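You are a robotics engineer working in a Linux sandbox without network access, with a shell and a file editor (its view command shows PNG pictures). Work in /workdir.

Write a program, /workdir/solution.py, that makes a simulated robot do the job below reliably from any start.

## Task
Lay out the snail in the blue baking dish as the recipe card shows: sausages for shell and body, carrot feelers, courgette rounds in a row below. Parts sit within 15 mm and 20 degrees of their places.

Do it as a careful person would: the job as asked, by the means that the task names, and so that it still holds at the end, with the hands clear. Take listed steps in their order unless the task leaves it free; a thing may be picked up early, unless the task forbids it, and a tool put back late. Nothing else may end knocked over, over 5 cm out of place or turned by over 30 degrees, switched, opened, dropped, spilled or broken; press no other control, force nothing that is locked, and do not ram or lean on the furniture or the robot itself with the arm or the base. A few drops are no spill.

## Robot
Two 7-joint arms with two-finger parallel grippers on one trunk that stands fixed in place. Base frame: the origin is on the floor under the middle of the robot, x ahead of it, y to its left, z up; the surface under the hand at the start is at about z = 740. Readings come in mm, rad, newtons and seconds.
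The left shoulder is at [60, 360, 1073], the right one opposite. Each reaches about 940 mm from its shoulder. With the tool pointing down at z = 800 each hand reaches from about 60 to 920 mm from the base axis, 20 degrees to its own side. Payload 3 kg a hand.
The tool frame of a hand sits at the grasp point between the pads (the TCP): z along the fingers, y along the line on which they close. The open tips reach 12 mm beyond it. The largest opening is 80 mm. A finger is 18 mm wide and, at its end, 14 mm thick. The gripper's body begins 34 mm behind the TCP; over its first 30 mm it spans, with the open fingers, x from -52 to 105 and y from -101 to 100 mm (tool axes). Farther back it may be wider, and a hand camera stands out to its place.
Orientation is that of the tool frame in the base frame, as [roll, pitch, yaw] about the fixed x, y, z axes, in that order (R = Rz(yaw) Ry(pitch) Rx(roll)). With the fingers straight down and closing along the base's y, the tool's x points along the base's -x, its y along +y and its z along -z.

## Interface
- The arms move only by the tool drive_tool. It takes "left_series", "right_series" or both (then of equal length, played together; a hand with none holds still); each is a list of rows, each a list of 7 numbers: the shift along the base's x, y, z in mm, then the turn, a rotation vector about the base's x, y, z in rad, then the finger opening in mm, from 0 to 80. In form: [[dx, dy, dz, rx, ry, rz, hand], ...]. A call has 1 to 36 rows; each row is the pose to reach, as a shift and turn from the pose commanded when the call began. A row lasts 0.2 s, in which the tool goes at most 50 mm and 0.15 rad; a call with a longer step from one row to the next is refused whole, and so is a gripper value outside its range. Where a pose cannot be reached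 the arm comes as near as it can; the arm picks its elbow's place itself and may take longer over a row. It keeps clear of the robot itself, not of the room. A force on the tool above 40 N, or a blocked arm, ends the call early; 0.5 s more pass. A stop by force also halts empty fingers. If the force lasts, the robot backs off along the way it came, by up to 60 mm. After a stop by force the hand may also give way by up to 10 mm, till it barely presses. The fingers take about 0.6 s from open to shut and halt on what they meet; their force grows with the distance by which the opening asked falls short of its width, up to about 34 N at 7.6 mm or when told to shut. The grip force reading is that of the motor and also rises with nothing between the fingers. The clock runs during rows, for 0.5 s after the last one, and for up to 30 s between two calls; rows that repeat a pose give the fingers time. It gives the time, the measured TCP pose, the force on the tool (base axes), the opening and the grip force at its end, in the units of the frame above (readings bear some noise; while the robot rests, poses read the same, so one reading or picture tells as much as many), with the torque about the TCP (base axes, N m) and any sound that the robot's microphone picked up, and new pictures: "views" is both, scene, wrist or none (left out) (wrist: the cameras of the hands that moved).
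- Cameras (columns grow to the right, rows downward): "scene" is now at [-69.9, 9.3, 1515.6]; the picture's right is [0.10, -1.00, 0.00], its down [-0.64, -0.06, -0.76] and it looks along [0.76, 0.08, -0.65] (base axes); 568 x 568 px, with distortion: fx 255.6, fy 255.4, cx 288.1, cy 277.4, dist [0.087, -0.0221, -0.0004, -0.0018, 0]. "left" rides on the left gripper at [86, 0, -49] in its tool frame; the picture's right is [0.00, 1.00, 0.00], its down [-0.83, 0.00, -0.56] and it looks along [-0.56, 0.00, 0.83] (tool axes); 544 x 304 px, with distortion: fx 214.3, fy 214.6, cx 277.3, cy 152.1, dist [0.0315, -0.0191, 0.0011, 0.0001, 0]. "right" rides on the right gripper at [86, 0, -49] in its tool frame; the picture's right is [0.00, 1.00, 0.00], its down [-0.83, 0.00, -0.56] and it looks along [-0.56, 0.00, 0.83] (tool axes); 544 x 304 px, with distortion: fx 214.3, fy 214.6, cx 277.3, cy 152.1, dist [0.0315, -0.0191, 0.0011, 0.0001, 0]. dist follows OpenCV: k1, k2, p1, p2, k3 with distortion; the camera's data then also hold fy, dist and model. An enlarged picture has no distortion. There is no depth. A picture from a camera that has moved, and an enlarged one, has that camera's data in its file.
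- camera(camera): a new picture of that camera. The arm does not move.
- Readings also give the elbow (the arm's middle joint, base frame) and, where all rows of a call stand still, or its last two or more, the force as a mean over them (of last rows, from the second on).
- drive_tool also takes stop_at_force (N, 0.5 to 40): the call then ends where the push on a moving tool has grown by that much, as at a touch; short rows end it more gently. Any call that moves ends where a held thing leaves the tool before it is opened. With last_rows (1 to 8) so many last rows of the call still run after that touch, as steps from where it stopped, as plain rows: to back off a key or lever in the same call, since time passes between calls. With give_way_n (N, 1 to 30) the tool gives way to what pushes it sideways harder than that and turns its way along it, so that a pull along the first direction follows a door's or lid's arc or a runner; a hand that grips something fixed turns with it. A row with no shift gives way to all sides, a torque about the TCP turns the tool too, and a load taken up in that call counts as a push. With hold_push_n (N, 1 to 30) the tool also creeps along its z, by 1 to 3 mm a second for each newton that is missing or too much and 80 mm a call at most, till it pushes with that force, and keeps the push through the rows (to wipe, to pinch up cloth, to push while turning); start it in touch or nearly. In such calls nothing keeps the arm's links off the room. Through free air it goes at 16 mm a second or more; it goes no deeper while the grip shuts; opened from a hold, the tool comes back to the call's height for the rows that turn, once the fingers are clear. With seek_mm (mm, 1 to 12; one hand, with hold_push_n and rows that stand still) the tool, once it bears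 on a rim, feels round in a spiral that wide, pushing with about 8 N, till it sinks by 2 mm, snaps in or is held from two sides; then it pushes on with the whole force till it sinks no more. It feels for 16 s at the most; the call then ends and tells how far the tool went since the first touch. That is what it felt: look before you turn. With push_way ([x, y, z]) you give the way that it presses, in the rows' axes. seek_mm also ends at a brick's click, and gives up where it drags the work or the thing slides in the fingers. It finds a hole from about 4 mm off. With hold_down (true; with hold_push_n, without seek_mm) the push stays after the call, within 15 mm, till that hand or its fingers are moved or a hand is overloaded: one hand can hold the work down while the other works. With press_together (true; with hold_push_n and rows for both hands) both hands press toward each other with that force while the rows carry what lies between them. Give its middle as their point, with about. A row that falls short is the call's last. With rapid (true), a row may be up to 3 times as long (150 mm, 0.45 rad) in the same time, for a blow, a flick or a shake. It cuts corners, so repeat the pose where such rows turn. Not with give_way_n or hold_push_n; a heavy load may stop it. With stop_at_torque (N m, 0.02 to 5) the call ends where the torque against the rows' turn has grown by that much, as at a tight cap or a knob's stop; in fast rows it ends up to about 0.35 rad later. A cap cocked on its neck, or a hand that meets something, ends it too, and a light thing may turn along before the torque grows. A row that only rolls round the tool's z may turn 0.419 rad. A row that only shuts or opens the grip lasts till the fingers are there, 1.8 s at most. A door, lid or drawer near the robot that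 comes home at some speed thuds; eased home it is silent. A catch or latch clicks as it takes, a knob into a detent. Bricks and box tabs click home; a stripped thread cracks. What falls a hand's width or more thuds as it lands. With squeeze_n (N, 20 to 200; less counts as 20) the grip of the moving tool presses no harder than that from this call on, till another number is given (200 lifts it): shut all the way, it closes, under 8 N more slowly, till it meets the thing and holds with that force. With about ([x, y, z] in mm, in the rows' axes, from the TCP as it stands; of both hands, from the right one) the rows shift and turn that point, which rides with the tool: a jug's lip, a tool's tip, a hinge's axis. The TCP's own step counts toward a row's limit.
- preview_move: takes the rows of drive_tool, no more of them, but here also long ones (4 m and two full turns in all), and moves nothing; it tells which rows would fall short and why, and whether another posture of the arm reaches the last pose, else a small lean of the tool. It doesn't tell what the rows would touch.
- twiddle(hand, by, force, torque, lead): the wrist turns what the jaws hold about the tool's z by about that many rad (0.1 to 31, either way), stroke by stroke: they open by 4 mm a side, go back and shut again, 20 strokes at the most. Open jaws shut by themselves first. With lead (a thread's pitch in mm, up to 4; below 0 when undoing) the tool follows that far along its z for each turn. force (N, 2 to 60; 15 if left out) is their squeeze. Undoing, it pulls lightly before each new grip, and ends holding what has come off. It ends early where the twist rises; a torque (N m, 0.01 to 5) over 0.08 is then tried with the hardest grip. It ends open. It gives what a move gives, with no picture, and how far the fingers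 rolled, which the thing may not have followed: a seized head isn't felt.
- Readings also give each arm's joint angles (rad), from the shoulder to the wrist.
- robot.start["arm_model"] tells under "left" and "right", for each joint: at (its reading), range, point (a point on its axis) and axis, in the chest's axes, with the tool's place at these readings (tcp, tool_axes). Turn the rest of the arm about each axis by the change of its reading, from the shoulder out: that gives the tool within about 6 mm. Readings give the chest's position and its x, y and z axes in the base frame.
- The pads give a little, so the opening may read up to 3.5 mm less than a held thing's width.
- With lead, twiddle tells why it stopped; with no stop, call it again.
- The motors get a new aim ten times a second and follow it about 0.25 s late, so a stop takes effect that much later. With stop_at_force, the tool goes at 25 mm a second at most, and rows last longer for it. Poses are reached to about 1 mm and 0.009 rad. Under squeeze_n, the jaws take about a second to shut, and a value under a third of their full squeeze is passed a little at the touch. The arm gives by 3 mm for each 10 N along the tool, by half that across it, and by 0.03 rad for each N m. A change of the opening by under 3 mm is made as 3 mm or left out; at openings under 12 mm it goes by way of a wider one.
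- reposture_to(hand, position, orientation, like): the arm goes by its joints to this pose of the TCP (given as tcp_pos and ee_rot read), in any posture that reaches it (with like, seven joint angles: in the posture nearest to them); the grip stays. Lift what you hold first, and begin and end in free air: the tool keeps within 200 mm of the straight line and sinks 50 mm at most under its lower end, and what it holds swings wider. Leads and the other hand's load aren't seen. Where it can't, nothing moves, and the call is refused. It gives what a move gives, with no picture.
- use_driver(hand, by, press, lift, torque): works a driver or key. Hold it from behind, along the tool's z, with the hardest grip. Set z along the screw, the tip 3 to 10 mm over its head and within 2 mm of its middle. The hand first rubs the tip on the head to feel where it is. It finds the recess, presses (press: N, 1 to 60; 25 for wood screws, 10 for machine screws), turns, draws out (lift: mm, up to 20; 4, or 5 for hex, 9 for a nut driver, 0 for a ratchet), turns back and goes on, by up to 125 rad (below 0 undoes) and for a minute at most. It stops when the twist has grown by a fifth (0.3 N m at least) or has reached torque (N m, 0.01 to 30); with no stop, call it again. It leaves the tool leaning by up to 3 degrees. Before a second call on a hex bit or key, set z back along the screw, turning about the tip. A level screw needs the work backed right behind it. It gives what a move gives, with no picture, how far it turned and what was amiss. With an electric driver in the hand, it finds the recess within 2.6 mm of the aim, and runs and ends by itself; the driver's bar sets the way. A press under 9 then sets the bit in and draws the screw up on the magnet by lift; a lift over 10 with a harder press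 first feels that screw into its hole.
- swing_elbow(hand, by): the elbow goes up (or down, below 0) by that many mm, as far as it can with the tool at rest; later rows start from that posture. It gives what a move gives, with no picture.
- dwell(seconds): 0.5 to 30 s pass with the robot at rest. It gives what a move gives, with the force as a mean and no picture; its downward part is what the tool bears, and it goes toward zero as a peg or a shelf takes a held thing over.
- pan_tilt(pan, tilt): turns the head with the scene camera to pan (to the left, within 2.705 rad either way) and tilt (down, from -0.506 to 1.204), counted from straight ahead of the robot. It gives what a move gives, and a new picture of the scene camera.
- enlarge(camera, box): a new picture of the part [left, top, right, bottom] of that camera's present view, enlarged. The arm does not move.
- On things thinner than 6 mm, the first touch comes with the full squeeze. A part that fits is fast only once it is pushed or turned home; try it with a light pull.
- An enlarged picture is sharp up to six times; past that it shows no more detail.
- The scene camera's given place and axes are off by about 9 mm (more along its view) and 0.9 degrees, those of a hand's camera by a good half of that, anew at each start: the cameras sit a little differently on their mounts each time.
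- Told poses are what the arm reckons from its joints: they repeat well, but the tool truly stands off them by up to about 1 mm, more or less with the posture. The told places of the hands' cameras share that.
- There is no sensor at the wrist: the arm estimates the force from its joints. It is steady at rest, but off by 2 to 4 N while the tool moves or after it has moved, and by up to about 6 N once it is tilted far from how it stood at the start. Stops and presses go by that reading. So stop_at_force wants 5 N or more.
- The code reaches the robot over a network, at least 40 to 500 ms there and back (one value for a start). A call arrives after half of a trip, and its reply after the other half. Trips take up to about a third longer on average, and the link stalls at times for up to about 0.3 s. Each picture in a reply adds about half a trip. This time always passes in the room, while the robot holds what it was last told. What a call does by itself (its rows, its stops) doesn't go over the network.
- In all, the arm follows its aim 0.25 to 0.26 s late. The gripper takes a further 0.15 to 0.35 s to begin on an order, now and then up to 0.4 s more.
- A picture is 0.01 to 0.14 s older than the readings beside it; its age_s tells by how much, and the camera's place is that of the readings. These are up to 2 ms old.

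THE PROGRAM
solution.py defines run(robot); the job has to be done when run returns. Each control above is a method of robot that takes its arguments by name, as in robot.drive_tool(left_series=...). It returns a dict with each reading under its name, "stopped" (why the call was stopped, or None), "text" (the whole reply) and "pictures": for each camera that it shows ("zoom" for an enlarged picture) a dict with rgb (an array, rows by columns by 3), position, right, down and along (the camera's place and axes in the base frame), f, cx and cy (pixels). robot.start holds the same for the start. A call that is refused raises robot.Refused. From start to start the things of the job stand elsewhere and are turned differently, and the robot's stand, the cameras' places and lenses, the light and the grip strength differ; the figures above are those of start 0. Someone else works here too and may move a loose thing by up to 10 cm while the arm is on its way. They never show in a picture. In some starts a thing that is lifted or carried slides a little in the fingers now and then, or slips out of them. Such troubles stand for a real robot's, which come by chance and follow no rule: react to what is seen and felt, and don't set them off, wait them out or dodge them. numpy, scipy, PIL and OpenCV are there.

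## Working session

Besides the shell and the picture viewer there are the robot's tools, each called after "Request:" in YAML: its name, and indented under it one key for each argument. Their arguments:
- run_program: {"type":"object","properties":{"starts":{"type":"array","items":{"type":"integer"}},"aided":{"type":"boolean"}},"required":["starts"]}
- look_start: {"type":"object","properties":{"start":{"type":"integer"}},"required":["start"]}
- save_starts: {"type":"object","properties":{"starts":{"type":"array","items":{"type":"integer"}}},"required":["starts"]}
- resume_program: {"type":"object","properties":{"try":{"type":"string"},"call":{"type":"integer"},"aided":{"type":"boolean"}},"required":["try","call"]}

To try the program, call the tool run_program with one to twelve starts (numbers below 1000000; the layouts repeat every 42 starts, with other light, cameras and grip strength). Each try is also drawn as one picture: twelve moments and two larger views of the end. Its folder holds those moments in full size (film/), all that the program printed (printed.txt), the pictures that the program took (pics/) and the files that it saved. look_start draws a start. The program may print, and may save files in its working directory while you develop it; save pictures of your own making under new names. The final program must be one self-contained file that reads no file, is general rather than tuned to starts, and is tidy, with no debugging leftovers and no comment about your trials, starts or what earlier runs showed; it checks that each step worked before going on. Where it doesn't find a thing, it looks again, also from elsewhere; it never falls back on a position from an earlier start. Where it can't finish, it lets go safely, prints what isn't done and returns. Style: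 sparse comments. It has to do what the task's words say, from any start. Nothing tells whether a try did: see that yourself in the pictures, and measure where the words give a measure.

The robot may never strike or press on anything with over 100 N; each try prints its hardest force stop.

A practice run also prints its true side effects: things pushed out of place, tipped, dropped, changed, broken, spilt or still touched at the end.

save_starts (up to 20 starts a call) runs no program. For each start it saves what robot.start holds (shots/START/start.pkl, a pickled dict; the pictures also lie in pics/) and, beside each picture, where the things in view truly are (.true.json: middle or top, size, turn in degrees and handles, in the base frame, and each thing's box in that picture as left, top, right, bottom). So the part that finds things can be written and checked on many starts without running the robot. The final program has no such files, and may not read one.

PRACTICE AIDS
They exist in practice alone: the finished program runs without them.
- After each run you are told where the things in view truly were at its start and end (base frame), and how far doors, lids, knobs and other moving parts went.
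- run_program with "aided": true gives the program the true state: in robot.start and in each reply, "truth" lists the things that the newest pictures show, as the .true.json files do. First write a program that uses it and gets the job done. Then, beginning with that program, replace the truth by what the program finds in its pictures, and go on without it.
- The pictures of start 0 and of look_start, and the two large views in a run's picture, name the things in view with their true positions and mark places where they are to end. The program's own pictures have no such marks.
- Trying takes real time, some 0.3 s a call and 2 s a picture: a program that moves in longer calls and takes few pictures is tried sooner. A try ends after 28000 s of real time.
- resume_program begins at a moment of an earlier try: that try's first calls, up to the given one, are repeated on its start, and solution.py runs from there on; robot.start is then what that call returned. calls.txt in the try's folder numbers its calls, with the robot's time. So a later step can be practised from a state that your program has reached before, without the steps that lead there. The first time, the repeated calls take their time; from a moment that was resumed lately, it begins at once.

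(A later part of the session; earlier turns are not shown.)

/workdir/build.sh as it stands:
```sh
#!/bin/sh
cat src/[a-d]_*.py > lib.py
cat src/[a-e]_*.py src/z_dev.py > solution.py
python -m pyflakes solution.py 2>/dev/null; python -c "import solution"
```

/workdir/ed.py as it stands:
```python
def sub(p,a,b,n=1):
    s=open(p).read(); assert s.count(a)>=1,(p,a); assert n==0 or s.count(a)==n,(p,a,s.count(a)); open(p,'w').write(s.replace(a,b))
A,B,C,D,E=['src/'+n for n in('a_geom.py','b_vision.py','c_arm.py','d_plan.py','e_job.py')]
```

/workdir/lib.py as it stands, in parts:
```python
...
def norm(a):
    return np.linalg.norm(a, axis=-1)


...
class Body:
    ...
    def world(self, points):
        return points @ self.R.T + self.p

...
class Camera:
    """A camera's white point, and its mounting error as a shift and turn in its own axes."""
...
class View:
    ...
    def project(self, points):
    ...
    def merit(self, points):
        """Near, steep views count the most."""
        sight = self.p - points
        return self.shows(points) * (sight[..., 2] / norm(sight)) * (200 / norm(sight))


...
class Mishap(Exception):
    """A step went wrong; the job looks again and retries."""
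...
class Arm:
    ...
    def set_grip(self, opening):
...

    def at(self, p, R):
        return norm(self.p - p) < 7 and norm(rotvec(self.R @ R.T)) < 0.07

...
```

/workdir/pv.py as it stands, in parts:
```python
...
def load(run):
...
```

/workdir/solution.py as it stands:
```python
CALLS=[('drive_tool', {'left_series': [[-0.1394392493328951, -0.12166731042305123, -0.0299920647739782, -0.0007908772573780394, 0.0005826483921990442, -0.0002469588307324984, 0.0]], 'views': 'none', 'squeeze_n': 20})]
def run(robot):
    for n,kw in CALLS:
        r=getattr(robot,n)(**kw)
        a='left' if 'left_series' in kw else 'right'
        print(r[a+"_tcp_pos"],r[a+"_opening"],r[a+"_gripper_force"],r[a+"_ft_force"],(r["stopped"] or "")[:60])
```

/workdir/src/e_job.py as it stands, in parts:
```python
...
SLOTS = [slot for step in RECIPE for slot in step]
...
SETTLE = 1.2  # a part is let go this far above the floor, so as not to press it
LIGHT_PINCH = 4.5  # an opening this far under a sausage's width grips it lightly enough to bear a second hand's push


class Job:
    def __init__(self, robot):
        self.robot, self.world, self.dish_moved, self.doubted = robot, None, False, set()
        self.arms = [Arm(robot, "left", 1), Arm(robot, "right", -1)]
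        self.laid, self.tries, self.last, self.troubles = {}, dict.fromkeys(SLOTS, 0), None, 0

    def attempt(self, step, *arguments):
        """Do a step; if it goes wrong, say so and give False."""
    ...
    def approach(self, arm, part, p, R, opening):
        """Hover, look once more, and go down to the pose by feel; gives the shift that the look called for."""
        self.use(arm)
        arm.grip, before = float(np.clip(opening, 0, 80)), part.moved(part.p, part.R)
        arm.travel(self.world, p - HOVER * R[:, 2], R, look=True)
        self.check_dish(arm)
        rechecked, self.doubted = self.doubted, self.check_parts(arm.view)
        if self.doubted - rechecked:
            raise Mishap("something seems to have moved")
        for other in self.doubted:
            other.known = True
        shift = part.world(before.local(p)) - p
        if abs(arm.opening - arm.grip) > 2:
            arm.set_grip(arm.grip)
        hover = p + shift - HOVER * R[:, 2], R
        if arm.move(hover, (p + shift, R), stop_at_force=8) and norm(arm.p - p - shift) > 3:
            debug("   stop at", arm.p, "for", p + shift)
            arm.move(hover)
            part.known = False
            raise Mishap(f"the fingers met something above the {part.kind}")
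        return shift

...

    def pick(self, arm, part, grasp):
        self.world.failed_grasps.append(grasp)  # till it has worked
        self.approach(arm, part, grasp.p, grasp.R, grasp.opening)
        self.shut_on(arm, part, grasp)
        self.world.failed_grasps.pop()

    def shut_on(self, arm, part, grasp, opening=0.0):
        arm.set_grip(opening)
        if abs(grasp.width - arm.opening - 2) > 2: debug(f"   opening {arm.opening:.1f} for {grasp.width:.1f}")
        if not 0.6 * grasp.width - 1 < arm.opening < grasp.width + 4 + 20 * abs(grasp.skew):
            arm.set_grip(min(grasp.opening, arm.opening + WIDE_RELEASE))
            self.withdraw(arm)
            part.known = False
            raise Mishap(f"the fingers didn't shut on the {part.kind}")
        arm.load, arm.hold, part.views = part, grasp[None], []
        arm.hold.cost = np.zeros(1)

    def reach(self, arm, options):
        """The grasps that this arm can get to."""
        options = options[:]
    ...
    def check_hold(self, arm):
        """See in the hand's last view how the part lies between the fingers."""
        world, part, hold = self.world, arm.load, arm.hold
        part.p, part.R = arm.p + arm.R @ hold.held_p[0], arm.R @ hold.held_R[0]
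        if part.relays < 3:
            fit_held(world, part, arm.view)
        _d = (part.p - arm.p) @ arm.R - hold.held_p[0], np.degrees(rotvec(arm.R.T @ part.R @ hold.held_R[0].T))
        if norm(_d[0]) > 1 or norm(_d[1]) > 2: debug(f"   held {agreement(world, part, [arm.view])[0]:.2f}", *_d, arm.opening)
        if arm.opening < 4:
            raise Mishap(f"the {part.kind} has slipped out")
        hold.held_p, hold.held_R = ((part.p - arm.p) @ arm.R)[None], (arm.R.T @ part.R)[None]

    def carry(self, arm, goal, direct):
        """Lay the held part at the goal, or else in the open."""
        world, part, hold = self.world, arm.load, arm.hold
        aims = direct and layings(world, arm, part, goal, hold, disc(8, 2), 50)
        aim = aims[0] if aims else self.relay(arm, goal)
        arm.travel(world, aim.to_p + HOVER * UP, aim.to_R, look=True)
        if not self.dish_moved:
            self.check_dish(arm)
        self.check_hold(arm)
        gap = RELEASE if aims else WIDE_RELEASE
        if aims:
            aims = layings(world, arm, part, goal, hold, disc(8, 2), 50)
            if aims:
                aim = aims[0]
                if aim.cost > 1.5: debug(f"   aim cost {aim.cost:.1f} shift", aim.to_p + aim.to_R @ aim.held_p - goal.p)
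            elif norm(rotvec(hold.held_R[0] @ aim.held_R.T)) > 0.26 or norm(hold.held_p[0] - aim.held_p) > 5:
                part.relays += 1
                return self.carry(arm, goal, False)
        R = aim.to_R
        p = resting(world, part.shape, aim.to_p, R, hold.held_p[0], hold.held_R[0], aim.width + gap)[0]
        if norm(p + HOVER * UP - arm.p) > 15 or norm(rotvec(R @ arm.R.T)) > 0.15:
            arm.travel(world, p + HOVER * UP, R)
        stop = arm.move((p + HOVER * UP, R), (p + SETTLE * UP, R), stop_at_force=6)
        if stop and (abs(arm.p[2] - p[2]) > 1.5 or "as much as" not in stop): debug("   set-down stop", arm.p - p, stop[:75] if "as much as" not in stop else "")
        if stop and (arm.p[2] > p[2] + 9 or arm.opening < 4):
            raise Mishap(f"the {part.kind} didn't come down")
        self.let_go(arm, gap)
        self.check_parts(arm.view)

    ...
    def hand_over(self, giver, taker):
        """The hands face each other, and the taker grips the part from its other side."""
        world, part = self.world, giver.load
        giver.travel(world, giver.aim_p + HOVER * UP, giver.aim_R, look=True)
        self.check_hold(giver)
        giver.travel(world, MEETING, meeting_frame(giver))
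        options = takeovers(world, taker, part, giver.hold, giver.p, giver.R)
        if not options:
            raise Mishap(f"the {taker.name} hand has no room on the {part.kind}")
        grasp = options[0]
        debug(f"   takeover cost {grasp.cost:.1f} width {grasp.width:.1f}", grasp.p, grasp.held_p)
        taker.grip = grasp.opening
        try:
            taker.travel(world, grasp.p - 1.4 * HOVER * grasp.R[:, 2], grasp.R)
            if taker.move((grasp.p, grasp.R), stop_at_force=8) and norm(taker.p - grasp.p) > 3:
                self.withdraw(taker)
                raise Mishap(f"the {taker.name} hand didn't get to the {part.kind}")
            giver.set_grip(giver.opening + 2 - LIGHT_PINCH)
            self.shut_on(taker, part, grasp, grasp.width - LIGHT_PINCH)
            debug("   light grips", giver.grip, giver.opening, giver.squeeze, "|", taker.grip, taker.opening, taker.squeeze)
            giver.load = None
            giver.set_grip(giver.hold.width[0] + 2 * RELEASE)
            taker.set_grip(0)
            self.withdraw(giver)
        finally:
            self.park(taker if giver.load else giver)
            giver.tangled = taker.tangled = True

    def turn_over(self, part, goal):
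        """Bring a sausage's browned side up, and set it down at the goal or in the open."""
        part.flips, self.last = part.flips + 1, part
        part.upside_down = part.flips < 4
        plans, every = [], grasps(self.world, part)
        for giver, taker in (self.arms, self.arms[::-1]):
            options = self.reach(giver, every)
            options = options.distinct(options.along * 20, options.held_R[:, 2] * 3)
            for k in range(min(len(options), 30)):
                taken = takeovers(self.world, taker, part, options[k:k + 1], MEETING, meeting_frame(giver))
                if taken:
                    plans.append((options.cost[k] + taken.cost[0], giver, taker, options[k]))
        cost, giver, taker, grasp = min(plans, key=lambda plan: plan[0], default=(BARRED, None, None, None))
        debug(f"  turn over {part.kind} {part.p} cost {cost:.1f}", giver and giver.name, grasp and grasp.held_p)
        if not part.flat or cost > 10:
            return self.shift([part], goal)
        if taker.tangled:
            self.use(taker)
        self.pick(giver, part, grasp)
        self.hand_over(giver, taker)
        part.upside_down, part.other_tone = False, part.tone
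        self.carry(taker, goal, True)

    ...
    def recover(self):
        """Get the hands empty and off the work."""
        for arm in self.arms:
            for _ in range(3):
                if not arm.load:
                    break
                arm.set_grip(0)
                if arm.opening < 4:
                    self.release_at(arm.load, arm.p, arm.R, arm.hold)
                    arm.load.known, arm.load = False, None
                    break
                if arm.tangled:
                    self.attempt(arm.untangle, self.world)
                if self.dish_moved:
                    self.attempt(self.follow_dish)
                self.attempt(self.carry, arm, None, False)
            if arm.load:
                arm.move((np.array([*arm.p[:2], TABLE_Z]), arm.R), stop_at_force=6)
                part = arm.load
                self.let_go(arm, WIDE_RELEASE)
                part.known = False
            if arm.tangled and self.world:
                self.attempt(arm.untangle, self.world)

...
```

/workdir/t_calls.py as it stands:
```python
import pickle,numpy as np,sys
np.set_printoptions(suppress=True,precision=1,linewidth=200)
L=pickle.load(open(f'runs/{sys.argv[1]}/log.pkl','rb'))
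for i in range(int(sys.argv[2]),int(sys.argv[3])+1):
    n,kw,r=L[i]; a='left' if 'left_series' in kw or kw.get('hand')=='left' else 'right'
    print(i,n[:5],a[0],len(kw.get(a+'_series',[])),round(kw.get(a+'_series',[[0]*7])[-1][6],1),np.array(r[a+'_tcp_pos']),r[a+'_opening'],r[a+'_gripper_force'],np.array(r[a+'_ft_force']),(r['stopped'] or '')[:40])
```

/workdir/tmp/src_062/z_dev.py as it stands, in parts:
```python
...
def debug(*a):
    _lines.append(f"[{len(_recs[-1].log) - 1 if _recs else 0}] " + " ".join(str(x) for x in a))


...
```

```bash
cd /workdir; cat > /tmp/e.py <<'EOF'
from ed import *
sub(E,"LIGHT_PINCH = 4.5  # an opening this far under a sausage's width grips it lightly enough to bear a second hand's push\n","HARD_GRIP = 19.5  # N; jaws that shut harder than this could crush a sausage\n")
sub(E,"self.last, self.troubles = {}, dict.fromkeys(SLOTS, 0), None, 0\n","self.last, self.troubles = {}, dict.fromkeys(SLOTS, 0), None, 0\n        self.squeezes = []\n")
sub(E,"""    def pick(self, arm, part, grasp):""","""    def pick(self, arm, part, grasp, lightly=False):""")
sub(E,"""        self.shut_on(arm, part, grasp)
        self.world.failed""","""        self.shut_on(arm, part, grasp, lightly)
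        self.world.failed""")
sub(E,"""    def shut_on(self, arm, part, grasp, opening=0.0):
        arm.set_grip(opening)
""","""    def shut_on(self, arm, part, grasp, lightly):
        if lightly or (isinstance(part.shape, Tube) and np.median(self.squeezes or np.inf) > HARD_GRIP):
            arm.pinch(grasp.width)
            debug(f"   pinch {grasp.width:.1f} asked {arm.grip:.1f} opening {arm.opening} force {arm.squeeze}")
        else:
            arm.set_grip(0)
""")
sub(E,"        if not 0.6 * grasp.width - 1 < arm.opening < grasp.width + 4 + 20 * abs(grasp.skew):","        if arm.empty or not 0.6 * grasp.width - 1 < arm.opening < grasp.width + 4 + 20 * abs(grasp.skew):")
sub(E,"        arm.hold.cost = np.zeros(1)\n","        arm.hold.cost = np.zeros(1)\n        if part.kind == \"round\":\n            self.squeezes.append(arm.squeeze)\n")
sub(E,"""            giver.set_grip(giver.opening + 2 - LIGHT_PINCH)
            self.shut_on(taker, part, grasp, grasp.width - LIGHT_PINCH)
""","""            self.shut_on(taker, part, grasp, lightly=True)
""")
sub(E,"            taker.set_grip(0)\n","")
sub(E,"        self.pick(giver, part, grasp)","        self.pick(giver, part, grasp, lightly=True)")
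sub(E,"""        if arm.opening < 4:
            raise Mishap(f"the {part.kind} has slipped out")""","""        if arm.grip: debug(f"   carried {arm.grip:.1f} opening {arm.opening} force {arm.squeeze}")
        if arm.empty:
            raise Mishap(f"the {part.kind} has slipped out")""")
sub(E,"or arm.opening < 4):","or arm.empty):")
sub(E,"""                arm.set_grip(0)
                if arm.opening < 4:""","""                arm.set_grip(arm.grip)
                if arm.empty:""")
sub(C,"""    def at(self, p, R):""","""    def pinch(self, width):
        \"\"\"Grip lightly, by asking for a little less than the thing's width.\"\"\"
        for short in (5.5, 8.5, 11.5):
            self.set_grip(width - short)
            if self.squeeze > 6:
                break

    @property
    def empty(self):
        return self.opening < max(4, self.grip + 0.7)

    def at(self, p, R):""")
EOF
PYTHONPATH=. python /tmp/e.py; ./build.sh; grep -n "def shut_on" -A22 solution.py
```

```text
1429:    def shut_on(self, arm, part, grasp, lightly):
1430-        if lightly or (isinstance(part.shape, Tube) and np.median(self.squeezes or np.inf) > HARD_GRIP):
1431-            arm.pinch(grasp.width)
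1432-            debug(f"   pinch {grasp.width:.1f} asked {arm.grip:.1f} opening {arm.opening} force {arm.squeeze}")
1433-        else:
1434-            arm.set_grip(0)
1435-        if abs(grasp.width - arm.opening - 2) > 2: debug(f"   opening {arm.opening:.1f} for {grasp.width:.1f}")
1436-        if arm.empty or not 0.6 * grasp.width - 1 < arm.opening < grasp.width + 4 + 20 * abs(grasp.skew):
1437-            arm.set_grip(min(grasp.opening, arm.opening + WIDE_RELEASE))
1438-            self.withdraw(arm)
1439-            part.known = False
1440-            raise Mishap(f"the fingers didn't shut on the {part.kind}")
1441-        arm.load, arm.hold, part.views = part, grasp[None], []
1442-        arm.hold.cost = np.zeros(1)
1443-        if part.kind == "round":
1444-            self.squeezes.append(arm.squeeze)
1445-
1446-    def reach(self, arm, options):
1447-        """The grasps that this arm can get to."""
1448-        options = options[:]
1449-        hover = carried(HAND_POINTS, options.p - HOVER * options.R[..., 2], options.R)
1450-        options.cost = (options.cost + arm_cost(arm, options.p, options.R) + 0.3 * arm.at(arm.rest, DOWN)
1451-                        + cramp(self.world.card_distance(hover).min(-1), 12, 4, 7)
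```

Request:
run_program:
  starts: [194,152,115,38,64,182,258,134,86,114]

```text
start 194: the program ran to its end; ended at 872 s after 297 calls; force stops 0; side effects: none; picture: runs/069_start194/film.png
truly, at the start (base frame, mm): tight curled sausage middle [511.0, 358.0, 749.0], turned 126.0 degrees; horseshoe sausage middle [790.0, 325.0, 761.0], turned 0.0 degrees; short curved sausage middle [508.0, 162.0, 749.0], turned 149.0 degrees; short curved sausage middle [760.0, 437.0, 761.0], turned 151.0 degrees; long curved sausage middle [899.0, 427.0, 755.0], turned -91.0 degrees; long curved sausage middle [585.0, 469.0, 761.0], turned -27.0 degrees; straight sausage middle [570.0, -300.0, 761.0], turned 26.0 degrees; straight sausage middle [823.0, -343.0, 761.0], turned 131.0 degrees; carrot stick middle [897.0, -225.0, 756.0], turned 141.0 degrees; carrot stick middle [850.0, -252.0, 758.0], turned -90.0 degrees; courgette round middle [780.0, -163.0, 759.0], turned -60.0 degrees; courgette round middle [785.0, -247.0, 759.0], turned -40.0 degrees; courgette round middle [713.0, -158.0, 759.0], turned -110.0 degrees; courgette round middle [746.0, -372.0, 754.0], turned 37.0 degrees; courgette round middle [491.0, -180.0, 747.0], turned 156.0 degrees; courgette round middle [680.0, -358.0, 759.0], turned -47.0 degrees
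truly, at the end (base frame, mm): tight curled sausage middle [755.0, 93.0, 767.0], turned -179.0 degrees; horseshoe sausage middle [738.0, 135.0, 767.0], turned 0.0 degrees; short curved sausage middle [716.0, 71.0, 767.0], turned 136.0 degrees; short curved sausage middle [795.0, 71.0, 767.0], turned -133.0 degrees; long curved sausage middle [689.0, 162.0, 767.0], turned 45.0 degrees; long curved sausage middle [788.0, 159.0, 767.0], turned -45.0 degrees; straight sausage middle [667.0, 58.0, 767.0], turned 90.0 degrees; straight sausage middle [707.0, -15.0, 767.0], turned -22.0 degrees; carrot stick middle [781.0, -71.0, 764.0], turned 139.0 degrees; carrot stick middle [791.0, -16.0, 764.0], turned -162.0 degrees; courgette round middle [627.0, 19.0, 765.0], turned -52.0 degrees; courgette round middle [627.0, 120.0, 765.0], turned 39.0 degrees; courgette round middle [626.0, -80.0, 765.0], turned 1.0 degrees; courgette round middle [625.0, 219.0, 765.0], turned 87.0 degrees; courgette round middle [623.0, 72.0, 765.0], turned 153.0 degrees; courgette round middle [627.0, 170.0, 765.0], turned -103.0 degrees
Every part of the snail is in its place.

start 152: the program ran to its end; ended at 933 s after 309 calls; force stops 0; side effects: none; picture: runs/069_start152/film.png
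truly, at the start (base frame, mm): tight curled sausage middle [512.0, 358.0, 749.0], turned 126.0 degrees; horseshoe sausage middle [790.0, 325.0, 761.0], turned 0.0 degrees; short curved sausage middle [508.0, 162.0, 749.0], turned 149.0 degrees; short curved sausage middle [760.0, 437.0, 761.0], turned 151.0 degrees; long curved sausage middle [899.0, 426.0, 755.0], turned -91.0 degrees; long curved sausage middle [586.0, 469.0, 761.0], turned -27.0 degrees; straight sausage middle [570.0, -300.0, 761.0], turned 26.0 degrees; straight sausage middle [823.0, -343.0, 761.0], turned 131.0 degrees; carrot stick middle [897.0, -226.0, 756.0], turned 141.0 degrees; carrot stick middle [850.0, -252.0, 758.0], turned -90.0 degrees; courgette round middle [780.0, -163.0, 759.0], turned -60.0 degrees; courgette round middle [785.0, -247.0, 759.0], turned -40.0 degrees; courgette round middle [713.0, -158.0, 759.0], turned -110.0 degrees; courgette round middle [746.0, -373.0, 754.0], turned 37.0 degrees; courgette round middle [491.0, -180.0, 747.0], turned 156.0 degrees; courgette round middle [680.0, -358.0, 759.0], turned -48.0 degrees
truly, at the end (base frame, mm): tight curled sausage middle [754.0, 92.0, 767.0], turned -180.0 degrees; horseshoe sausage middle [737.0, 134.0, 767.0], turned 0.0 degrees; short curved sausage middle [716.0, 69.0, 767.0], turned 136.0 degrees; short curved sausage middle [794.0, 71.0, 767.0], turned -134.0 degrees; long curved sausage middle [690.0, 162.0, 767.0], turned 44.0 degrees; long curved sausage middle [787.0, 158.0, 767.0], turned -45.0 degrees; straight sausage middle [666.0, 57.0, 767.0], turned 90.0 degrees; straight sausage middle [707.0, -16.0, 767.0], turned -22.0 degrees; carrot stick middle [785.0, -73.0, 764.0], turned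 141.0 degrees; carrot stick middle [791.0, -18.0, 764.0], turned -162.0 degrees; courgette round middle [626.0, 20.0, 765.0], turned 53.0 degrees; courgette round middle [626.0, 119.0, 765.0], turned -33.0 degrees; courgette round middle [624.0, -80.0, 765.0], turned -3.0 degrees; courgette round middle [625.0, 220.0, 765.0], turned 93.0 degrees; courgette round middle [625.0, 69.0, 765.0], turned -9.0 degrees; courgette round middle [626.0, 169.0, 765.0], turned 40.0 degrees
Trouble: something seems to have moved.
Every part of the snail is in its place.

start 115: the program ran to its end; ended at 851 s after 260 calls; force stops 0; side effects: none; picture: runs/069_start115/film.png
truly, at the start (base frame, mm): tight curled sausage middle [606.0, 364.0, 761.0], turned 48.0 degrees; horseshoe sausage middle [796.0, 329.0, 761.0], turned 162.0 degrees; short curved sausage middle [460.0, 335.0, 749.0], turned 147.0 degrees; short curved sausage middle [696.0, 504.0, 758.0], turned -106.0 degrees; long curved sausage middle [663.0, 297.0, 761.0], turned 180.0 degrees; long curved sausage middle [600.0, 512.0, 754.0], turned 178.0 degrees; straight sausage middle [524.0, -265.0, 761.0], turned -97.0 degrees; straight sausage middle [740.0, -322.0, 761.0], turned 0.0 degrees; carrot stick middle [728.0, -169.0, 758.0], turned 164.0 degrees; carrot stick middle [675.0, -373.0, 746.0], turned -7.0 degrees; courgette round middle [849.0, -350.0, 755.0], turned -88.0 degrees; courgette round middle [741.0, -221.0, 759.0], turned 178.0 degrees; courgette round middle [817.0, -240.0, 759.0], turned 83.0 degrees; courgette round middle [670.0, -247.0, 759.0], turned 60.0 degrees; courgette round middle [486.0, -42.0, 754.0], turned 143.0 degrees; courgette round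 middle [605.0, -247.0, 759.0], turned 160.0 degrees
truly, at the end (base frame, mm): tight curled sausage middle [704.0, 93.0, 767.0], turned -171.0 degrees; horseshoe sausage middle [687.0, 136.0, 767.0], turned 0.0 degrees; short curved sausage middle [665.0, 69.0, 767.0], turned 135.0 degrees; short curved sausage middle [743.0, 74.0, 767.0], turned -135.0 degrees; long curved sausage middle [640.0, 163.0, 767.0], turned 43.0 degrees; long curved sausage middle [738.0, 161.0, 767.0], turned -45.0 degrees; straight sausage middle [619.0, 58.0, 767.0], turned -90.0 degrees; straight sausage middle [657.0, -16.0, 767.0], turned -22.0 degrees; carrot stick middle [743.0, -15.0, 764.0], turned 18.0 degrees; carrot stick middle [733.0, -69.0, 764.0], turned -39.0 degrees; courgette round middle [574.0, 221.0, 765.0], turned -134.0 degrees; courgette round middle [577.0, 71.0, 765.0], turned -89.0 degrees; courgette round middle [573.0, 122.0, 765.0], turned -170.0 degrees; courgette round middle [573.0, 22.0, 765.0], turned -161.0 degrees; courgette round middle [575.0, -79.0, 765.0], turned -168.0 degrees; courgette round middle [577.0, -30.0, 765.0], turned -174.0 degrees
Trouble: something seems to have moved.
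Every part of the snail is in its place.

start 38: the program ran to its end; ended at 783 s after 257 calls; force stops 0; side effects: none; picture: runs/069_start38/film.png
truly, at the start (base frame, mm): tight curled sausage middle [484.0, -39.0, 749.0], turned -69.0 degrees; horseshoe sausage middle [740.0, 225.0, 761.0], turned 0.0 degrees; short curved sausage middle [462.0, 149.0, 749.0], turned -12.0 degrees; short curved sausage middle [727.0, 381.0, 761.0], turned -162.0 degrees; long curved sausage middle [633.0, 338.0, 761.0], turned -88.0 degrees; long curved sausage middle [488.0, 425.0, 749.0], turned -134.0 degrees; straight sausage middle [569.0, -439.0, 761.0], turned -83.0 degrees; straight sausage middle [755.0, -473.0, 758.0], turned 114.0 degrees; carrot stick middle [765.0, -340.0, 758.0], turned -106.0 degrees; carrot stick middle [637.0, -425.0, 758.0], turned -142.0 degrees; courgette round middle [749.0, -277.0, 759.0], turned 1.0 degrees; courgette round middle [829.0, -437.0, 759.0], turned 152.0 degrees; courgette round middle [847.0, -369.0, 756.0], turned -118.0 degrees; courgette round middle [667.0, -294.0, 759.0], turned -170.0 degrees; courgette round middle [451.0, -229.0, 747.0], turned -70.0 degrees; courgette round middle [605.0, -347.0, 759.0], turned 160.0 degrees
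truly, at the end (base frame, mm): tight curled sausage middle [706.0, -7.0, 767.0], turned -179.0 degrees; horseshoe sausage middle [688.0, 34.0, 767.0], turned 0.0 degrees; short curved sausage middle [745.0, -30.0, 767.0], turned -135.0 degrees; short curved sausage middle [665.0, -30.0, 767.0], turned 135.0 degrees; long curved sausage middle [738.0, 60.0, 767.0], turned -45.0 degrees; long curved sausage middle [639.0, 59.0, 767.0], turned 45.0 degrees; straight sausage middle [620.0, -43.0, 767.0], turned -90.0 degrees; straight sausage middle [659.0, -115.0, 767.0], turned 158.0 degrees; carrot stick middle [743.0, -117.0, 764.0], turned -162.0 degrees; carrot stick middle [732.0, -168.0, 764.0], turned 140.0 degrees; courgette round middle [577.0, -30.0, 765.0], turned 7.0 degrees; courgette round middle [579.0, 69.0, 765.0], turned -20.0 degrees; courgette round middle [576.0, 119.0, 765.0], turned -148.0 degrees; courgette round middle [578.0, -80.0, 765.0], turned -152.0 degrees; courgette round middle [576.0, -129.0, 765.0], turned -141.0 degrees; courgette round middle [577.0, 20.0, 765.0], turned 161.0 degrees
Every part of the snail is in its place.

start 64: the program ran to its end; ended at 556 s after 195 calls; force stops 0; side effects: none; picture: runs/069_start64/film.png
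truly, at the start (base frame, mm): tight curled sausage middle [670.0, 379.0, 761.0], turned -27.0 degrees; horseshoe sausage middle [766.0, 364.0, 761.0], turned 172.0 degrees; short curved sausage middle [551.0, 466.0, 761.0], turned -179.0 degrees; short curved sausage middle [775.0, 448.0, 761.0], turned -125.0 degrees; long curved sausage middle [875.0, 412.0, 761.0], turned -84.0 degrees; long curved sausage middle [665.0, 544.0, 761.0], turned 35.0 degrees; straight sausage middle [517.0, -205.0, 749.0], turned -59.0 degrees; straight sausage middle [773.0, -291.0, 761.0], turned 57.0 degrees; carrot stick middle [779.0, -121.0, 758.0], turned 154.0 degrees; carrot stick middle [886.0, -117.0, 758.0], turned -172.0 degrees; courgette round middle [900.0, -242.0, 755.0], turned -113.0 degrees; courgette round middle [857.0, -305.0, 759.0], turned -81.0 degrees; courgette round middle [720.0, -125.0, 759.0], turned 10.0 degrees; courgette round middle [720.0, -197.0, 759.0], turned 60.0 degrees; courgette round middle [534.0, -10.0, 753.0], turned 15.0 degrees; courgette round middle [659.0, -284.0, 759.0], turned 170.0 degrees
truly, at the end (base frame, mm): tight curled sausage middle [755.0, 142.0, 767.0], turned 179.0 degrees; horseshoe sausage middle [738.0, 184.0, 767.0], turned 0.0 degrees; short curved sausage middle [713.0, 123.0, 767.0], turned 135.0 degrees; short curved sausage middle [796.0, 122.0, 767.0], turned -135.0 degrees; long curved sausage middle [688.0, 207.0, 767.0], turned 46.0 degrees; long curved sausage middle [786.0, 209.0, 767.0], turned -45.0 degrees; straight sausage middle [670.0, 104.0, 767.0], turned 90.0 degrees; straight sausage middle [708.0, 30.0, 767.0], turned -22.0 degrees; carrot stick middle [792.0, 34.0, 764.0], turned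 19.0 degrees; carrot stick middle [782.0, -20.0, 764.0], turned 139.0 degrees; courgette round middle [625.0, 270.0, 765.0], turned -175.0 degrees; courgette round middle [627.0, 223.0, 765.0], turned -36.0 degrees; courgette round middle [625.0, 72.0, 765.0], turned 4.0 degrees; courgette round middle [627.0, 120.0, 765.0], turned 0.0 degrees; courgette round middle [625.0, 19.0, 765.0], turned 37.0 degrees; courgette round middle [627.0, 170.0, 765.0], turned 166.0 degrees
Trouble: something seems to have moved.
Every part of the snail is in its place.

start 182: the program ran to its end; ended at 530 s after 187 calls; force stops 0; side effects: none; picture: runs/069_start182/film.png
truly, at the start (base frame, mm): tight curled sausage middle [483.0, 134.0, 752.0], turned 94.0 degrees; horseshoe sausage middle [688.0, 316.0, 761.0], turned -21.0 degrees; short curved sausage middle [476.0, 386.0, 749.0], turned 97.0 degrees; short curved sausage middle [830.0, 469.0, 761.0], turned -34.0 degrees; long curved sausage middle [832.0, 368.0, 761.0], turned 31.0 degrees; long curved sausage middle [554.0, 440.0, 761.0], turned 43.0 degrees; straight sausage middle [570.0, -340.0, 761.0], turned 2.0 degrees; straight sausage middle [740.0, -322.0, 761.0], turned 0.0 degrees; carrot stick middle [798.0, -210.0, 758.0], turned -105.0 degrees; carrot stick middle [692.0, -375.0, 754.0], turned -131.0 degrees; courgette round middle [676.0, -265.0, 759.0], turned 35.0 degrees; courgette round middle [856.0, -207.0, 753.0], turned -109.0 degrees; courgette round middle [670.0, -175.0, 759.0], turned 10.0 degrees; courgette round middle [834.0, -296.0, 759.0], turned -160.0 degrees; courgette round middle [493.0, -6.0, 756.0], turned 86.0 degrees; courgette round middle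 [605.0, -247.0, 759.0], turned 160.0 degrees
truly, at the end (base frame, mm): tight curled sausage middle [703.0, 93.0, 767.0], turned 171.0 degrees; horseshoe sausage middle [687.0, 133.0, 767.0], turned 0.0 degrees; short curved sausage middle [664.0, 72.0, 767.0], turned 134.0 degrees; short curved sausage middle [744.0, 70.0, 767.0], turned -134.0 degrees; long curved sausage middle [639.0, 158.0, 767.0], turned 45.0 degrees; long curved sausage middle [735.0, 158.0, 767.0], turned -46.0 degrees; straight sausage middle [659.0, -18.0, 767.0], turned -23.0 degrees; straight sausage middle [619.0, 57.0, 767.0], turned -90.0 degrees; carrot stick middle [742.0, -17.0, 764.0], turned 18.0 degrees; carrot stick middle [732.0, -69.0, 764.0], turned 140.0 degrees; courgette round middle [573.0, 121.0, 765.0], turned 163.0 degrees; courgette round middle [574.0, 219.0, 765.0], turned -168.0 degrees; courgette round middle [576.0, -30.0, 765.0], turned 136.0 degrees; courgette round middle [578.0, 170.0, 765.0], turned 147.0 degrees; courgette round middle [574.0, -81.0, 765.0], turned 137.0 degrees; courgette round middle [577.0, 69.0, 765.0], turned -167.0 degrees
Trouble: something seems to have moved.
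Every part of the snail is in its place.

start 258: the program ran to its end; ended at 637 s after 225 calls; force stops 0; side effects: none; picture: runs/069_start258/film.png
truly, at the start (base frame, mm): tight curled sausage middle [481.0, 199.0, 754.0], turned 171.0 degrees; horseshoe sausage middle [799.0, 225.0, 761.0], turned 9.0 degrees; short curved sausage middle [465.0, 138.0, 749.0], turned -114.0 degrees; short curved sausage middle [710.0, 362.0, 761.0], turned 26.0 degrees; long curved sausage middle [750.0, 302.0, 761.0], turned 0.0 degrees; long curved sausage middle [533.0, 300.0, 761.0], turned 154.0 degrees; straight sausage middle [556.0, -443.0, 761.0], turned 50.0 degrees; straight sausage middle [798.0, -426.0, 761.0], turned 147.0 degrees; carrot stick middle [800.0, -272.0, 758.0], turned -90.0 degrees; carrot stick middle [833.0, -353.0, 758.0], turned 58.0 degrees; courgette round middle [637.0, -370.0, 759.0], turned -44.0 degrees; courgette round middle [735.0, -347.0, 759.0], turned -40.0 degrees; courgette round middle [659.0, -264.0, 759.0], turned 44.0 degrees; courgette round middle [654.0, -468.0, 755.0], turned -1.0 degrees; courgette round middle [488.0, -184.0, 754.0], turned 159.0 degrees; courgette round middle [472.0, -245.0, 747.0], turned 66.0 degrees
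truly, at the end (base frame, mm): tight curled sausage middle [705.0, -8.0, 767.0], turned -179.0 degrees; horseshoe sausage middle [688.0, 33.0, 767.0], turned -1.0 degrees; short curved sausage middle [665.0, -30.0, 767.0], turned 133.0 degrees; short curved sausage middle [743.0, -32.0, 767.0], turned -136.0 degrees; long curved sausage middle [737.0, 55.0, 767.0], turned -44.0 degrees; long curved sausage middle [636.0, 58.0, 767.0], turned 46.0 degrees; straight sausage middle [617.0, -43.0, 767.0], turned 90.0 degrees; straight sausage middle [659.0, -115.0, 767.0], turned -22.0 degrees; carrot stick middle [741.0, -116.0, 764.0], turned -162.0 degrees; carrot stick middle [733.0, -168.0, 764.0], turned 140.0 degrees; courgette round middle [576.0, 20.0, 765.0], turned -64.0 degrees; courgette round middle [576.0, 69.0, 765.0], turned -34.0 degrees; courgette round middle [572.0, -28.0, 765.0], turned 125.0 degrees; courgette round middle [574.0, 119.0, 765.0], turned -172.0 degrees; courgette round middle [576.0, -131.0, 765.0], turned 101.0 degrees; courgette round middle [577.0, -81.0, 765.0], turned -70.0 degrees
Trouble: the right hand didn't get there: stopped in row 2 (right hand): the held thing left the tool; the commanded pose is now the measured one.
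Every part of the snail is in its place.

start 134: the program ran to its end; ended at 614 s after 209 calls; force stops 0; side effects: none; picture: runs/069_start134/film.png
truly, at the start (base frame, mm): tight curled sausage middle [534.0, 450.0, 761.0], turned -135.0 degrees; horseshoe sausage middle [737.0, 477.0, 761.0], turned -77.0 degrees; short curved sausage middle [446.0, 327.0, 749.0], turned -161.0 degrees; short curved sausage middle [633.0, 522.0, 761.0], turned 25.0 degrees; long curved sausage middle [853.0, 516.0, 757.0], turned 107.0 degrees; long curved sausage middle [614.0, 616.0, 754.0], turned -4.0 degrees; straight sausage middle [533.0, -202.0, 761.0], turned 91.0 degrees; straight sausage middle [714.0, -234.0, 761.0], turned 110.0 degrees; carrot stick middle [810.0, -144.0, 758.0], turned -35.0 degrees; carrot stick middle [837.0, -68.0, 758.0], turned -113.0 degrees; courgette round middle [650.0, -209.0, 759.0], turned -62.0 degrees; courgette round middle [793.0, -248.0, 759.0], turned -42.0 degrees; courgette round middle [737.0, -148.0, 759.0], turned -19.0 degrees; courgette round middle [730.0, -60.0, 759.0], turned -33.0 degrees; courgette round middle [459.0, -3.0, 747.0], turned -93.0 degrees; courgette round middle [465.0, -85.0, 747.0], turned 7.0 degrees
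truly, at the end (base frame, mm): tight curled sausage middle [704.0, 194.0, 767.0], turned -179.0 degrees; horseshoe sausage middle [687.0, 234.0, 767.0], turned 0.0 degrees; short curved sausage middle [745.0, 171.0, 767.0], turned -134.0 degrees; short curved sausage middle [664.0, 170.0, 767.0], turned 134.0 degrees; long curved sausage middle [736.0, 259.0, 767.0], turned -45.0 degrees; long curved sausage middle [638.0, 259.0, 767.0], turned 45.0 degrees; straight sausage middle [619.0, 156.0, 767.0], turned 90.0 degrees; straight sausage middle [658.0, 81.0, 767.0], turned -22.0 degrees; carrot stick middle [741.0, 82.0, 764.0], turned 18.0 degrees; carrot stick middle [731.0, 31.0, 764.0], turned 140.0 degrees; courgette round middle [574.0, 270.0, 765.0], turned -174.0 degrees; courgette round middle [574.0, 319.0, 765.0], turned -99.0 degrees; courgette round middle [572.0, 220.0, 765.0], turned 112.0 degrees; courgette round middle [577.0, 169.0, 765.0], turned 76.0 degrees; courgette round middle [575.0, 18.0, 765.0], turned 140.0 degrees; courgette round middle [573.0, 120.0, 765.0], turned -23.0 degrees
Every part of the snail is in its place.

start 86: the program ran to its end; ended at 1031 s after 332 calls; force stops 0; side effects: none; picture: runs/069_start86/film.png
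truly, at the start (base frame, mm): tight curled sausage middle [472.0, 236.0, 749.0], turned -47.0 degrees; horseshoe sausage middle [708.0, 317.0, 761.0], turned -4.0 degrees; short curved sausage middle [628.0, 498.0, 761.0], turned -125.0 degrees; short curved sausage middle [807.0, 458.0, 761.0], turned 24.0 degrees; long curved sausage middle [714.0, 418.0, 761.0], turned -112.0 degrees; long curved sausage middle [449.0, 329.0, 749.0], turned 98.0 degrees; straight sausage middle [572.0, -304.0, 761.0], turned -168.0 degrees; straight sausage middle [716.0, -375.0, 757.0], turned 129.0 degrees; carrot stick middle [800.0, -172.0, 758.0], turned -90.0 degrees; carrot stick middle [830.0, -337.0, 758.0], turned 8.0 degrees; courgette round middle [757.0, -277.0, 759.0], turned -104.0 degrees; courgette round middle [856.0, -206.0, 753.0], turned 147.0 degrees; courgette round middle [848.0, -294.0, 755.0], turned -91.0 degrees; courgette round middle [698.0, -261.0, 759.0], turned 120.0 degrees; courgette round middle [622.0, -162.0, 759.0], turned 22.0 degrees; courgette round middle [605.0, -247.0, 759.0], turned 160.0 degrees
truly, at the end (base frame, mm): tight curled sausage middle [705.0, 95.0, 767.0], turned -179.0 degrees; horseshoe sausage middle [688.0, 135.0, 767.0], turned 0.0 degrees; short curved sausage middle [668.0, 70.0, 767.0], turned 135.0 degrees; short curved sausage middle [743.0, 70.0, 767.0], turned -136.0 degrees; long curved sausage middle [738.0, 159.0, 767.0], turned -45.0 degrees; long curved sausage middle [638.0, 157.0, 767.0], turned 45.0 degrees; straight sausage middle [617.0, 57.0, 767.0], turned -90.0 degrees; straight sausage middle [658.0, -14.0, 767.0], turned 158.0 degrees; carrot stick middle [743.0, -16.0, 764.0], turned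 -162.0 degrees; carrot stick middle [851.0, -332.0, 765.0], turned 10.0 degrees; courgette round middle [576.0, 120.0, 765.0], turned -70.0 degrees; courgette round middle [572.0, 174.0, 765.0], turned -75.0 degrees; courgette round middle [575.0, 220.0, 765.0], turned 5.0 degrees; courgette round middle [576.0, 71.0, 765.0], turned -158.0 degrees; courgette round middle [575.0, -79.0, 765.0], turned 138.0 degrees; courgette round middle [573.0, 22.0, 765.0], turned 165.0 degrees
Trouble: something seems to have moved.
Not done: 1 x carrot stick not in place.

start 114: the program ran to its end; ended at 889 s after 283 calls; force stops 0; side effects: none; picture: runs/069_start114/film.png
truly, at the start (base frame, mm): tight curled sausage middle [529.0, 391.0, 754.0], turned 52.0 degrees; horseshoe sausage middle [712.0, 459.0, 757.0], turned 24.0 degrees; short curved sausage middle [493.0, 132.0, 749.0], turned 135.0 degrees; short curved sausage middle [686.0, 323.0, 761.0], turned -35.0 degrees; long curved sausage middle [880.0, 431.0, 761.0], turned -82.0 degrees; long curved sausage middle [620.0, 251.0, 761.0], turned -179.0 degrees; straight sausage middle [598.0, -379.0, 761.0], turned 145.0 degrees; straight sausage middle [834.0, -402.0, 761.0], turned -96.0 degrees; carrot stick middle [901.0, -249.0, 746.0], turned 83.0 degrees; carrot stick middle [877.0, -378.0, 758.0], turned 65.0 degrees; courgette round middle [862.0, -313.0, 759.0], turned -131.0 degrees; courgette round middle [845.0, -210.0, 759.0], turned 13.0 degrees; courgette round middle [720.0, -225.0, 759.0], turned 10.0 degrees; courgette round middle [739.0, -363.0, 759.0], turned 169.0 degrees; courgette round middle [492.0, -144.0, 747.0], turned 136.0 degrees; courgette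 round middle [514.0, -217.0, 747.0], turned 117.0 degrees
truly, at the end (base frame, mm): tight curled sausage middle [753.0, 46.0, 767.0], turned 172.0 degrees; horseshoe sausage middle [736.0, 86.0, 767.0], turned 2.0 degrees; short curved sausage middle [717.0, 21.0, 767.0], turned 135.0 degrees; short curved sausage middle [791.0, 22.0, 767.0], turned -136.0 degrees; long curved sausage middle [688.0, 112.0, 767.0], turned 45.0 degrees; long curved sausage middle [786.0, 109.0, 767.0], turned -44.0 degrees; straight sausage middle [669.0, 10.0, 767.0], turned -90.0 degrees; straight sausage middle [707.0, -63.0, 767.0], turned 158.0 degrees; carrot stick middle [780.0, -115.0, 764.0], turned -40.0 degrees; carrot stick middle [790.0, -63.0, 764.0], turned 17.0 degrees; courgette round middle [626.0, 122.0, 765.0], turned 102.0 degrees; courgette round middle [625.0, 71.0, 765.0], turned 70.0 degrees; courgette round middle [626.0, -28.0, 765.0], turned 23.0 degrees; courgette round middle [625.0, 172.0, 765.0], turned -100.0 degrees; courgette round middle [626.0, -77.0, 765.0], turned 73.0 degrees; courgette round middle [626.0, 22.0, 765.0], turned -92.0 degrees
Trouble: the carrot can't be gripped.
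Every part of the snail is in its place.
```

```bash
cd /workdir; cp solution.py tmp/dev_069.py; grep -v "pinch\|carried" runs/069_start86/debug.txt | cut -c1-150 | sed -n '1,14p;/straight/,$p'
```

```text
[19]    survey: long [448.2 329.5 749. ] pale 0.46
[19]    survey: short [627.3 498.9 761.3] pale 0.14
[19]   right takes round [ 622.2 -161.8  759. ] tilt 0 cost 0.9 direct True lean 14
[26]   right takes round [ 482.1 -124.2  752.6] tilt 21 cost 0.8 direct True lean 14
[33]   right takes round [ 605.3 -246.9  759. ] tilt 0 cost 0.5 direct True lean 0
[40]   right takes round [ 698.4 -261.1  759. ] tilt 0 cost 0.6 direct True lean 7
[47]   right takes round [ 757.3 -276.8  759. ] tilt 0 cost 0.6 direct True lean 7
[54]   right takes round [ 856.5 -206.8  753.1] tilt 23 cost 4.2 direct True lean 9
[59]    aim cost 2.6 shift [-4.  4. -0.]
[62]   right takes round [ 848.2 -294.9  754.5] tilt 31 cost 4.7 direct False lean 18
[65]    opening 33.4 for 37.4
[65]    relay costs [3.4 3.5 3.5 3.6 3.6 3.6]
[66]    held 0.78 [2.1 0.  3.1] [-0.4  0.1  0. ] 33.4
[69] ('round', -150, -95.3, 0) try 2
[179]   right takes straight [ 571.7 -304.2  761. ] tilt 0 cost 0.1 direct True lean 0
[186]   right takes straight [ 715.2 -375.9  756.4] tilt 11 cost 0.4 direct True lean 0
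[187]    track carrot [ 830.4 -336.8  758.5] known False 0.0 0.00
[187] !! Trouble: something seems to have moved.
[207] ('straight', 85.5, -12.0, 68) try 2
[207]   right takes straight [ 715.3 -376.1  756.3] tilt 11 cost 0.8 direct True lean 7
[256]   right takes carrot [ 799.8 -172.2  758.5] tilt 0 cost 1.5 direct True lean 7
[258]    untangle right
[271]    untangle left
[276]    inspection: short [668.6  71.  767. ] pale 0.12
[276] inspection: [('carrot', 137.3, 61.5, 50)]
[304]    inspection: short [668.7  70.9 767. ] pale 0.13
[304] inspection: [('carrot', 137.3, 61.5, 50)]
[331]    inspection: short [668.6  70.9 767. ] pale 0.11
[331] inspection: [('carrot', 137.3, 61.5, 50)]
[332] END ro:0/0 ro:2/0 ro:3/0 ro:2/0 ro:2/0 ro:5/0 ro:0/0 ho:1/0 ti:2/0 lo:6/0 lo:5/0 sh:4/1 sh:4/0 st:1/0 st:2/1 ca:1/1 DISH 670.3388803848966 69.89
[332] !! Not done: 1 x carrot stick not in place.
[332] real 923 s, cpu 62 s
```

View /workdir/runs/069_start86/film.png

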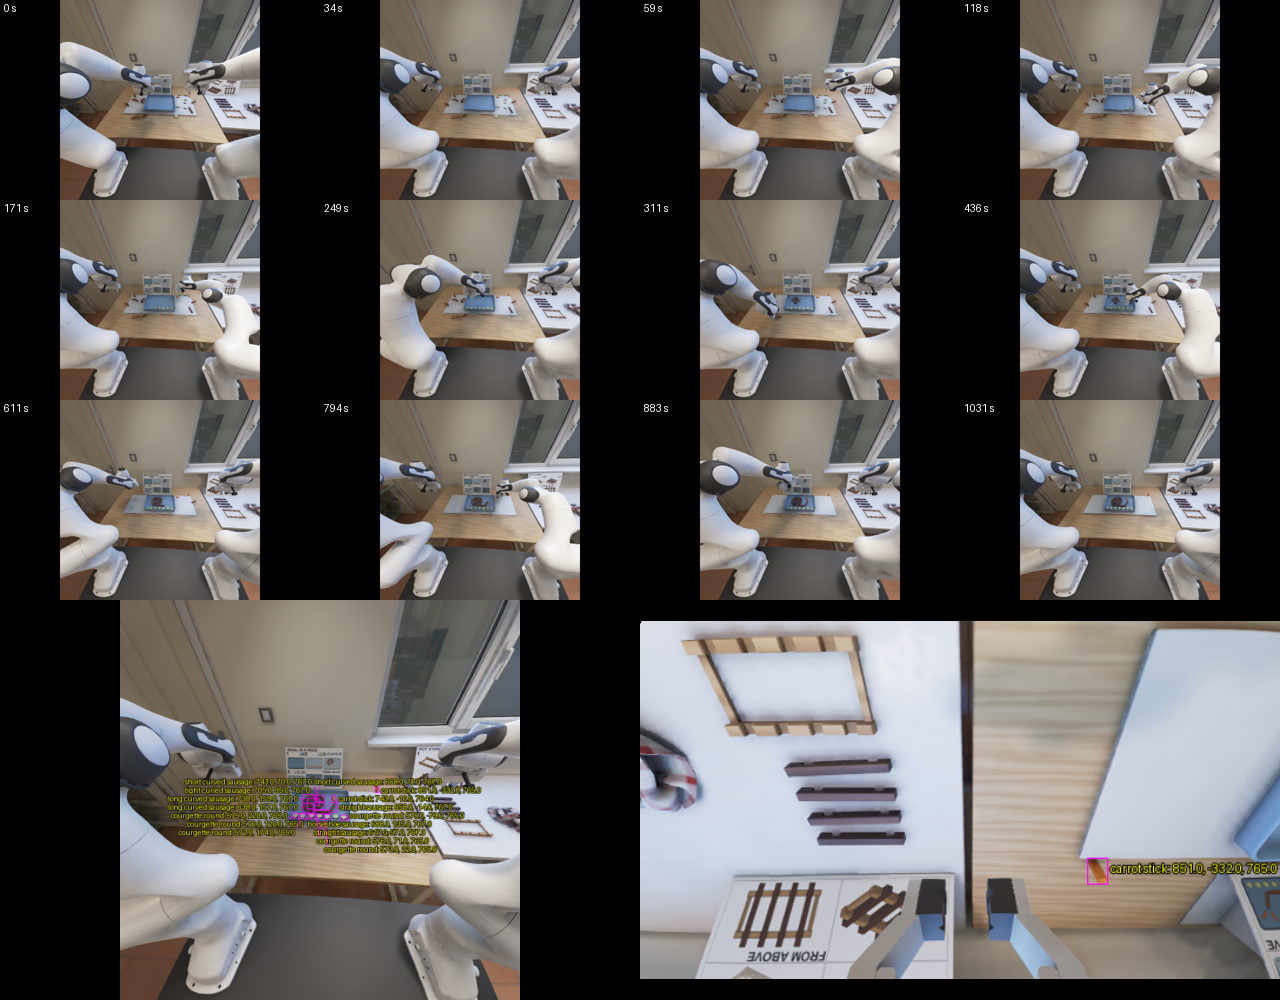

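```bash
cd /workdir; cat > t_86.py <<'EOF'
import pickle,numpy as np,cv2,solution as S,sys
np.set_printoptions(suppress=True,precision=1,linewidth=200)
L=pickle.load(open('runs/069_start86/log.pkl','rb'))
tiles=[]
for i,(n,kw,r) in enumerate(L):
    c=r['pictures'].get('right')
    if not c or i<10: continue
    c=dict(c,rgb=cv2.imdecode(c['rgb'],1)); v=S.View(c,S.Camera()); q=np.array([[842.,-334,760]])
    if v.merit(q)[0]>0.5:
        u=v.project(q)[0]; h=int(60*215/np.linalg.norm(v.p-q)); 
        t=cv2.getRectSubPix(c['rgb'],(2*h,2*h),tuple(map(float,u))); t=cv2.resize(t,(200,200),interpolation=cv2.INTER_CUBIC)[...,::-1].copy()
        cv2.putText(t,str(i),(3,15),0,.6,(0,0,255),2); tiles.append(t)
tiles=tiles[:18]; tiles+=[0*tiles[0]]*(-len(tiles)%6)
cv2.imwrite('tmp/b.png',np.vstack([np.hstack(tiles[k:k+6]) for k in range(0,len(tiles),6)]))
EOF
python t_86.py; python t_calls.py 069_start86 62 68
```

```text
62 drive r 4 40.2 [589.3 163.  843.9] 40.2 0.1 [-1.  -1.  -0.2] 
63 drive r 18 51.4 [ 841.8 -312.1  811.1] 51.2 0.0 [-0.4 -0.7  0.5] 
64 drive r 4 51.4 [ 849.9 -300.6  766.6] 51.2 0.0 [-2.4 -2.5  7.5] 
65 drive r 1 0.0 [ 849.7 -301.2  766.1] 33.4 17.9 [-1.1 -3.2  7.2] 
66 drive r 14 0.0 [ 548.2 -194.6  821.6] 33.4 18.6 [ 0.9 -0.9  1.3] 
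67 drive r 4 0.0 [ 548.3 -194.   776.2] 33.4 18.0 [-0.9 -1.9  0.2] 
68 drive r 1 50.9 [ 548.5 -194.1  777.3] 51.4 0.0 [-1.  -2.1 -0.8] 
```

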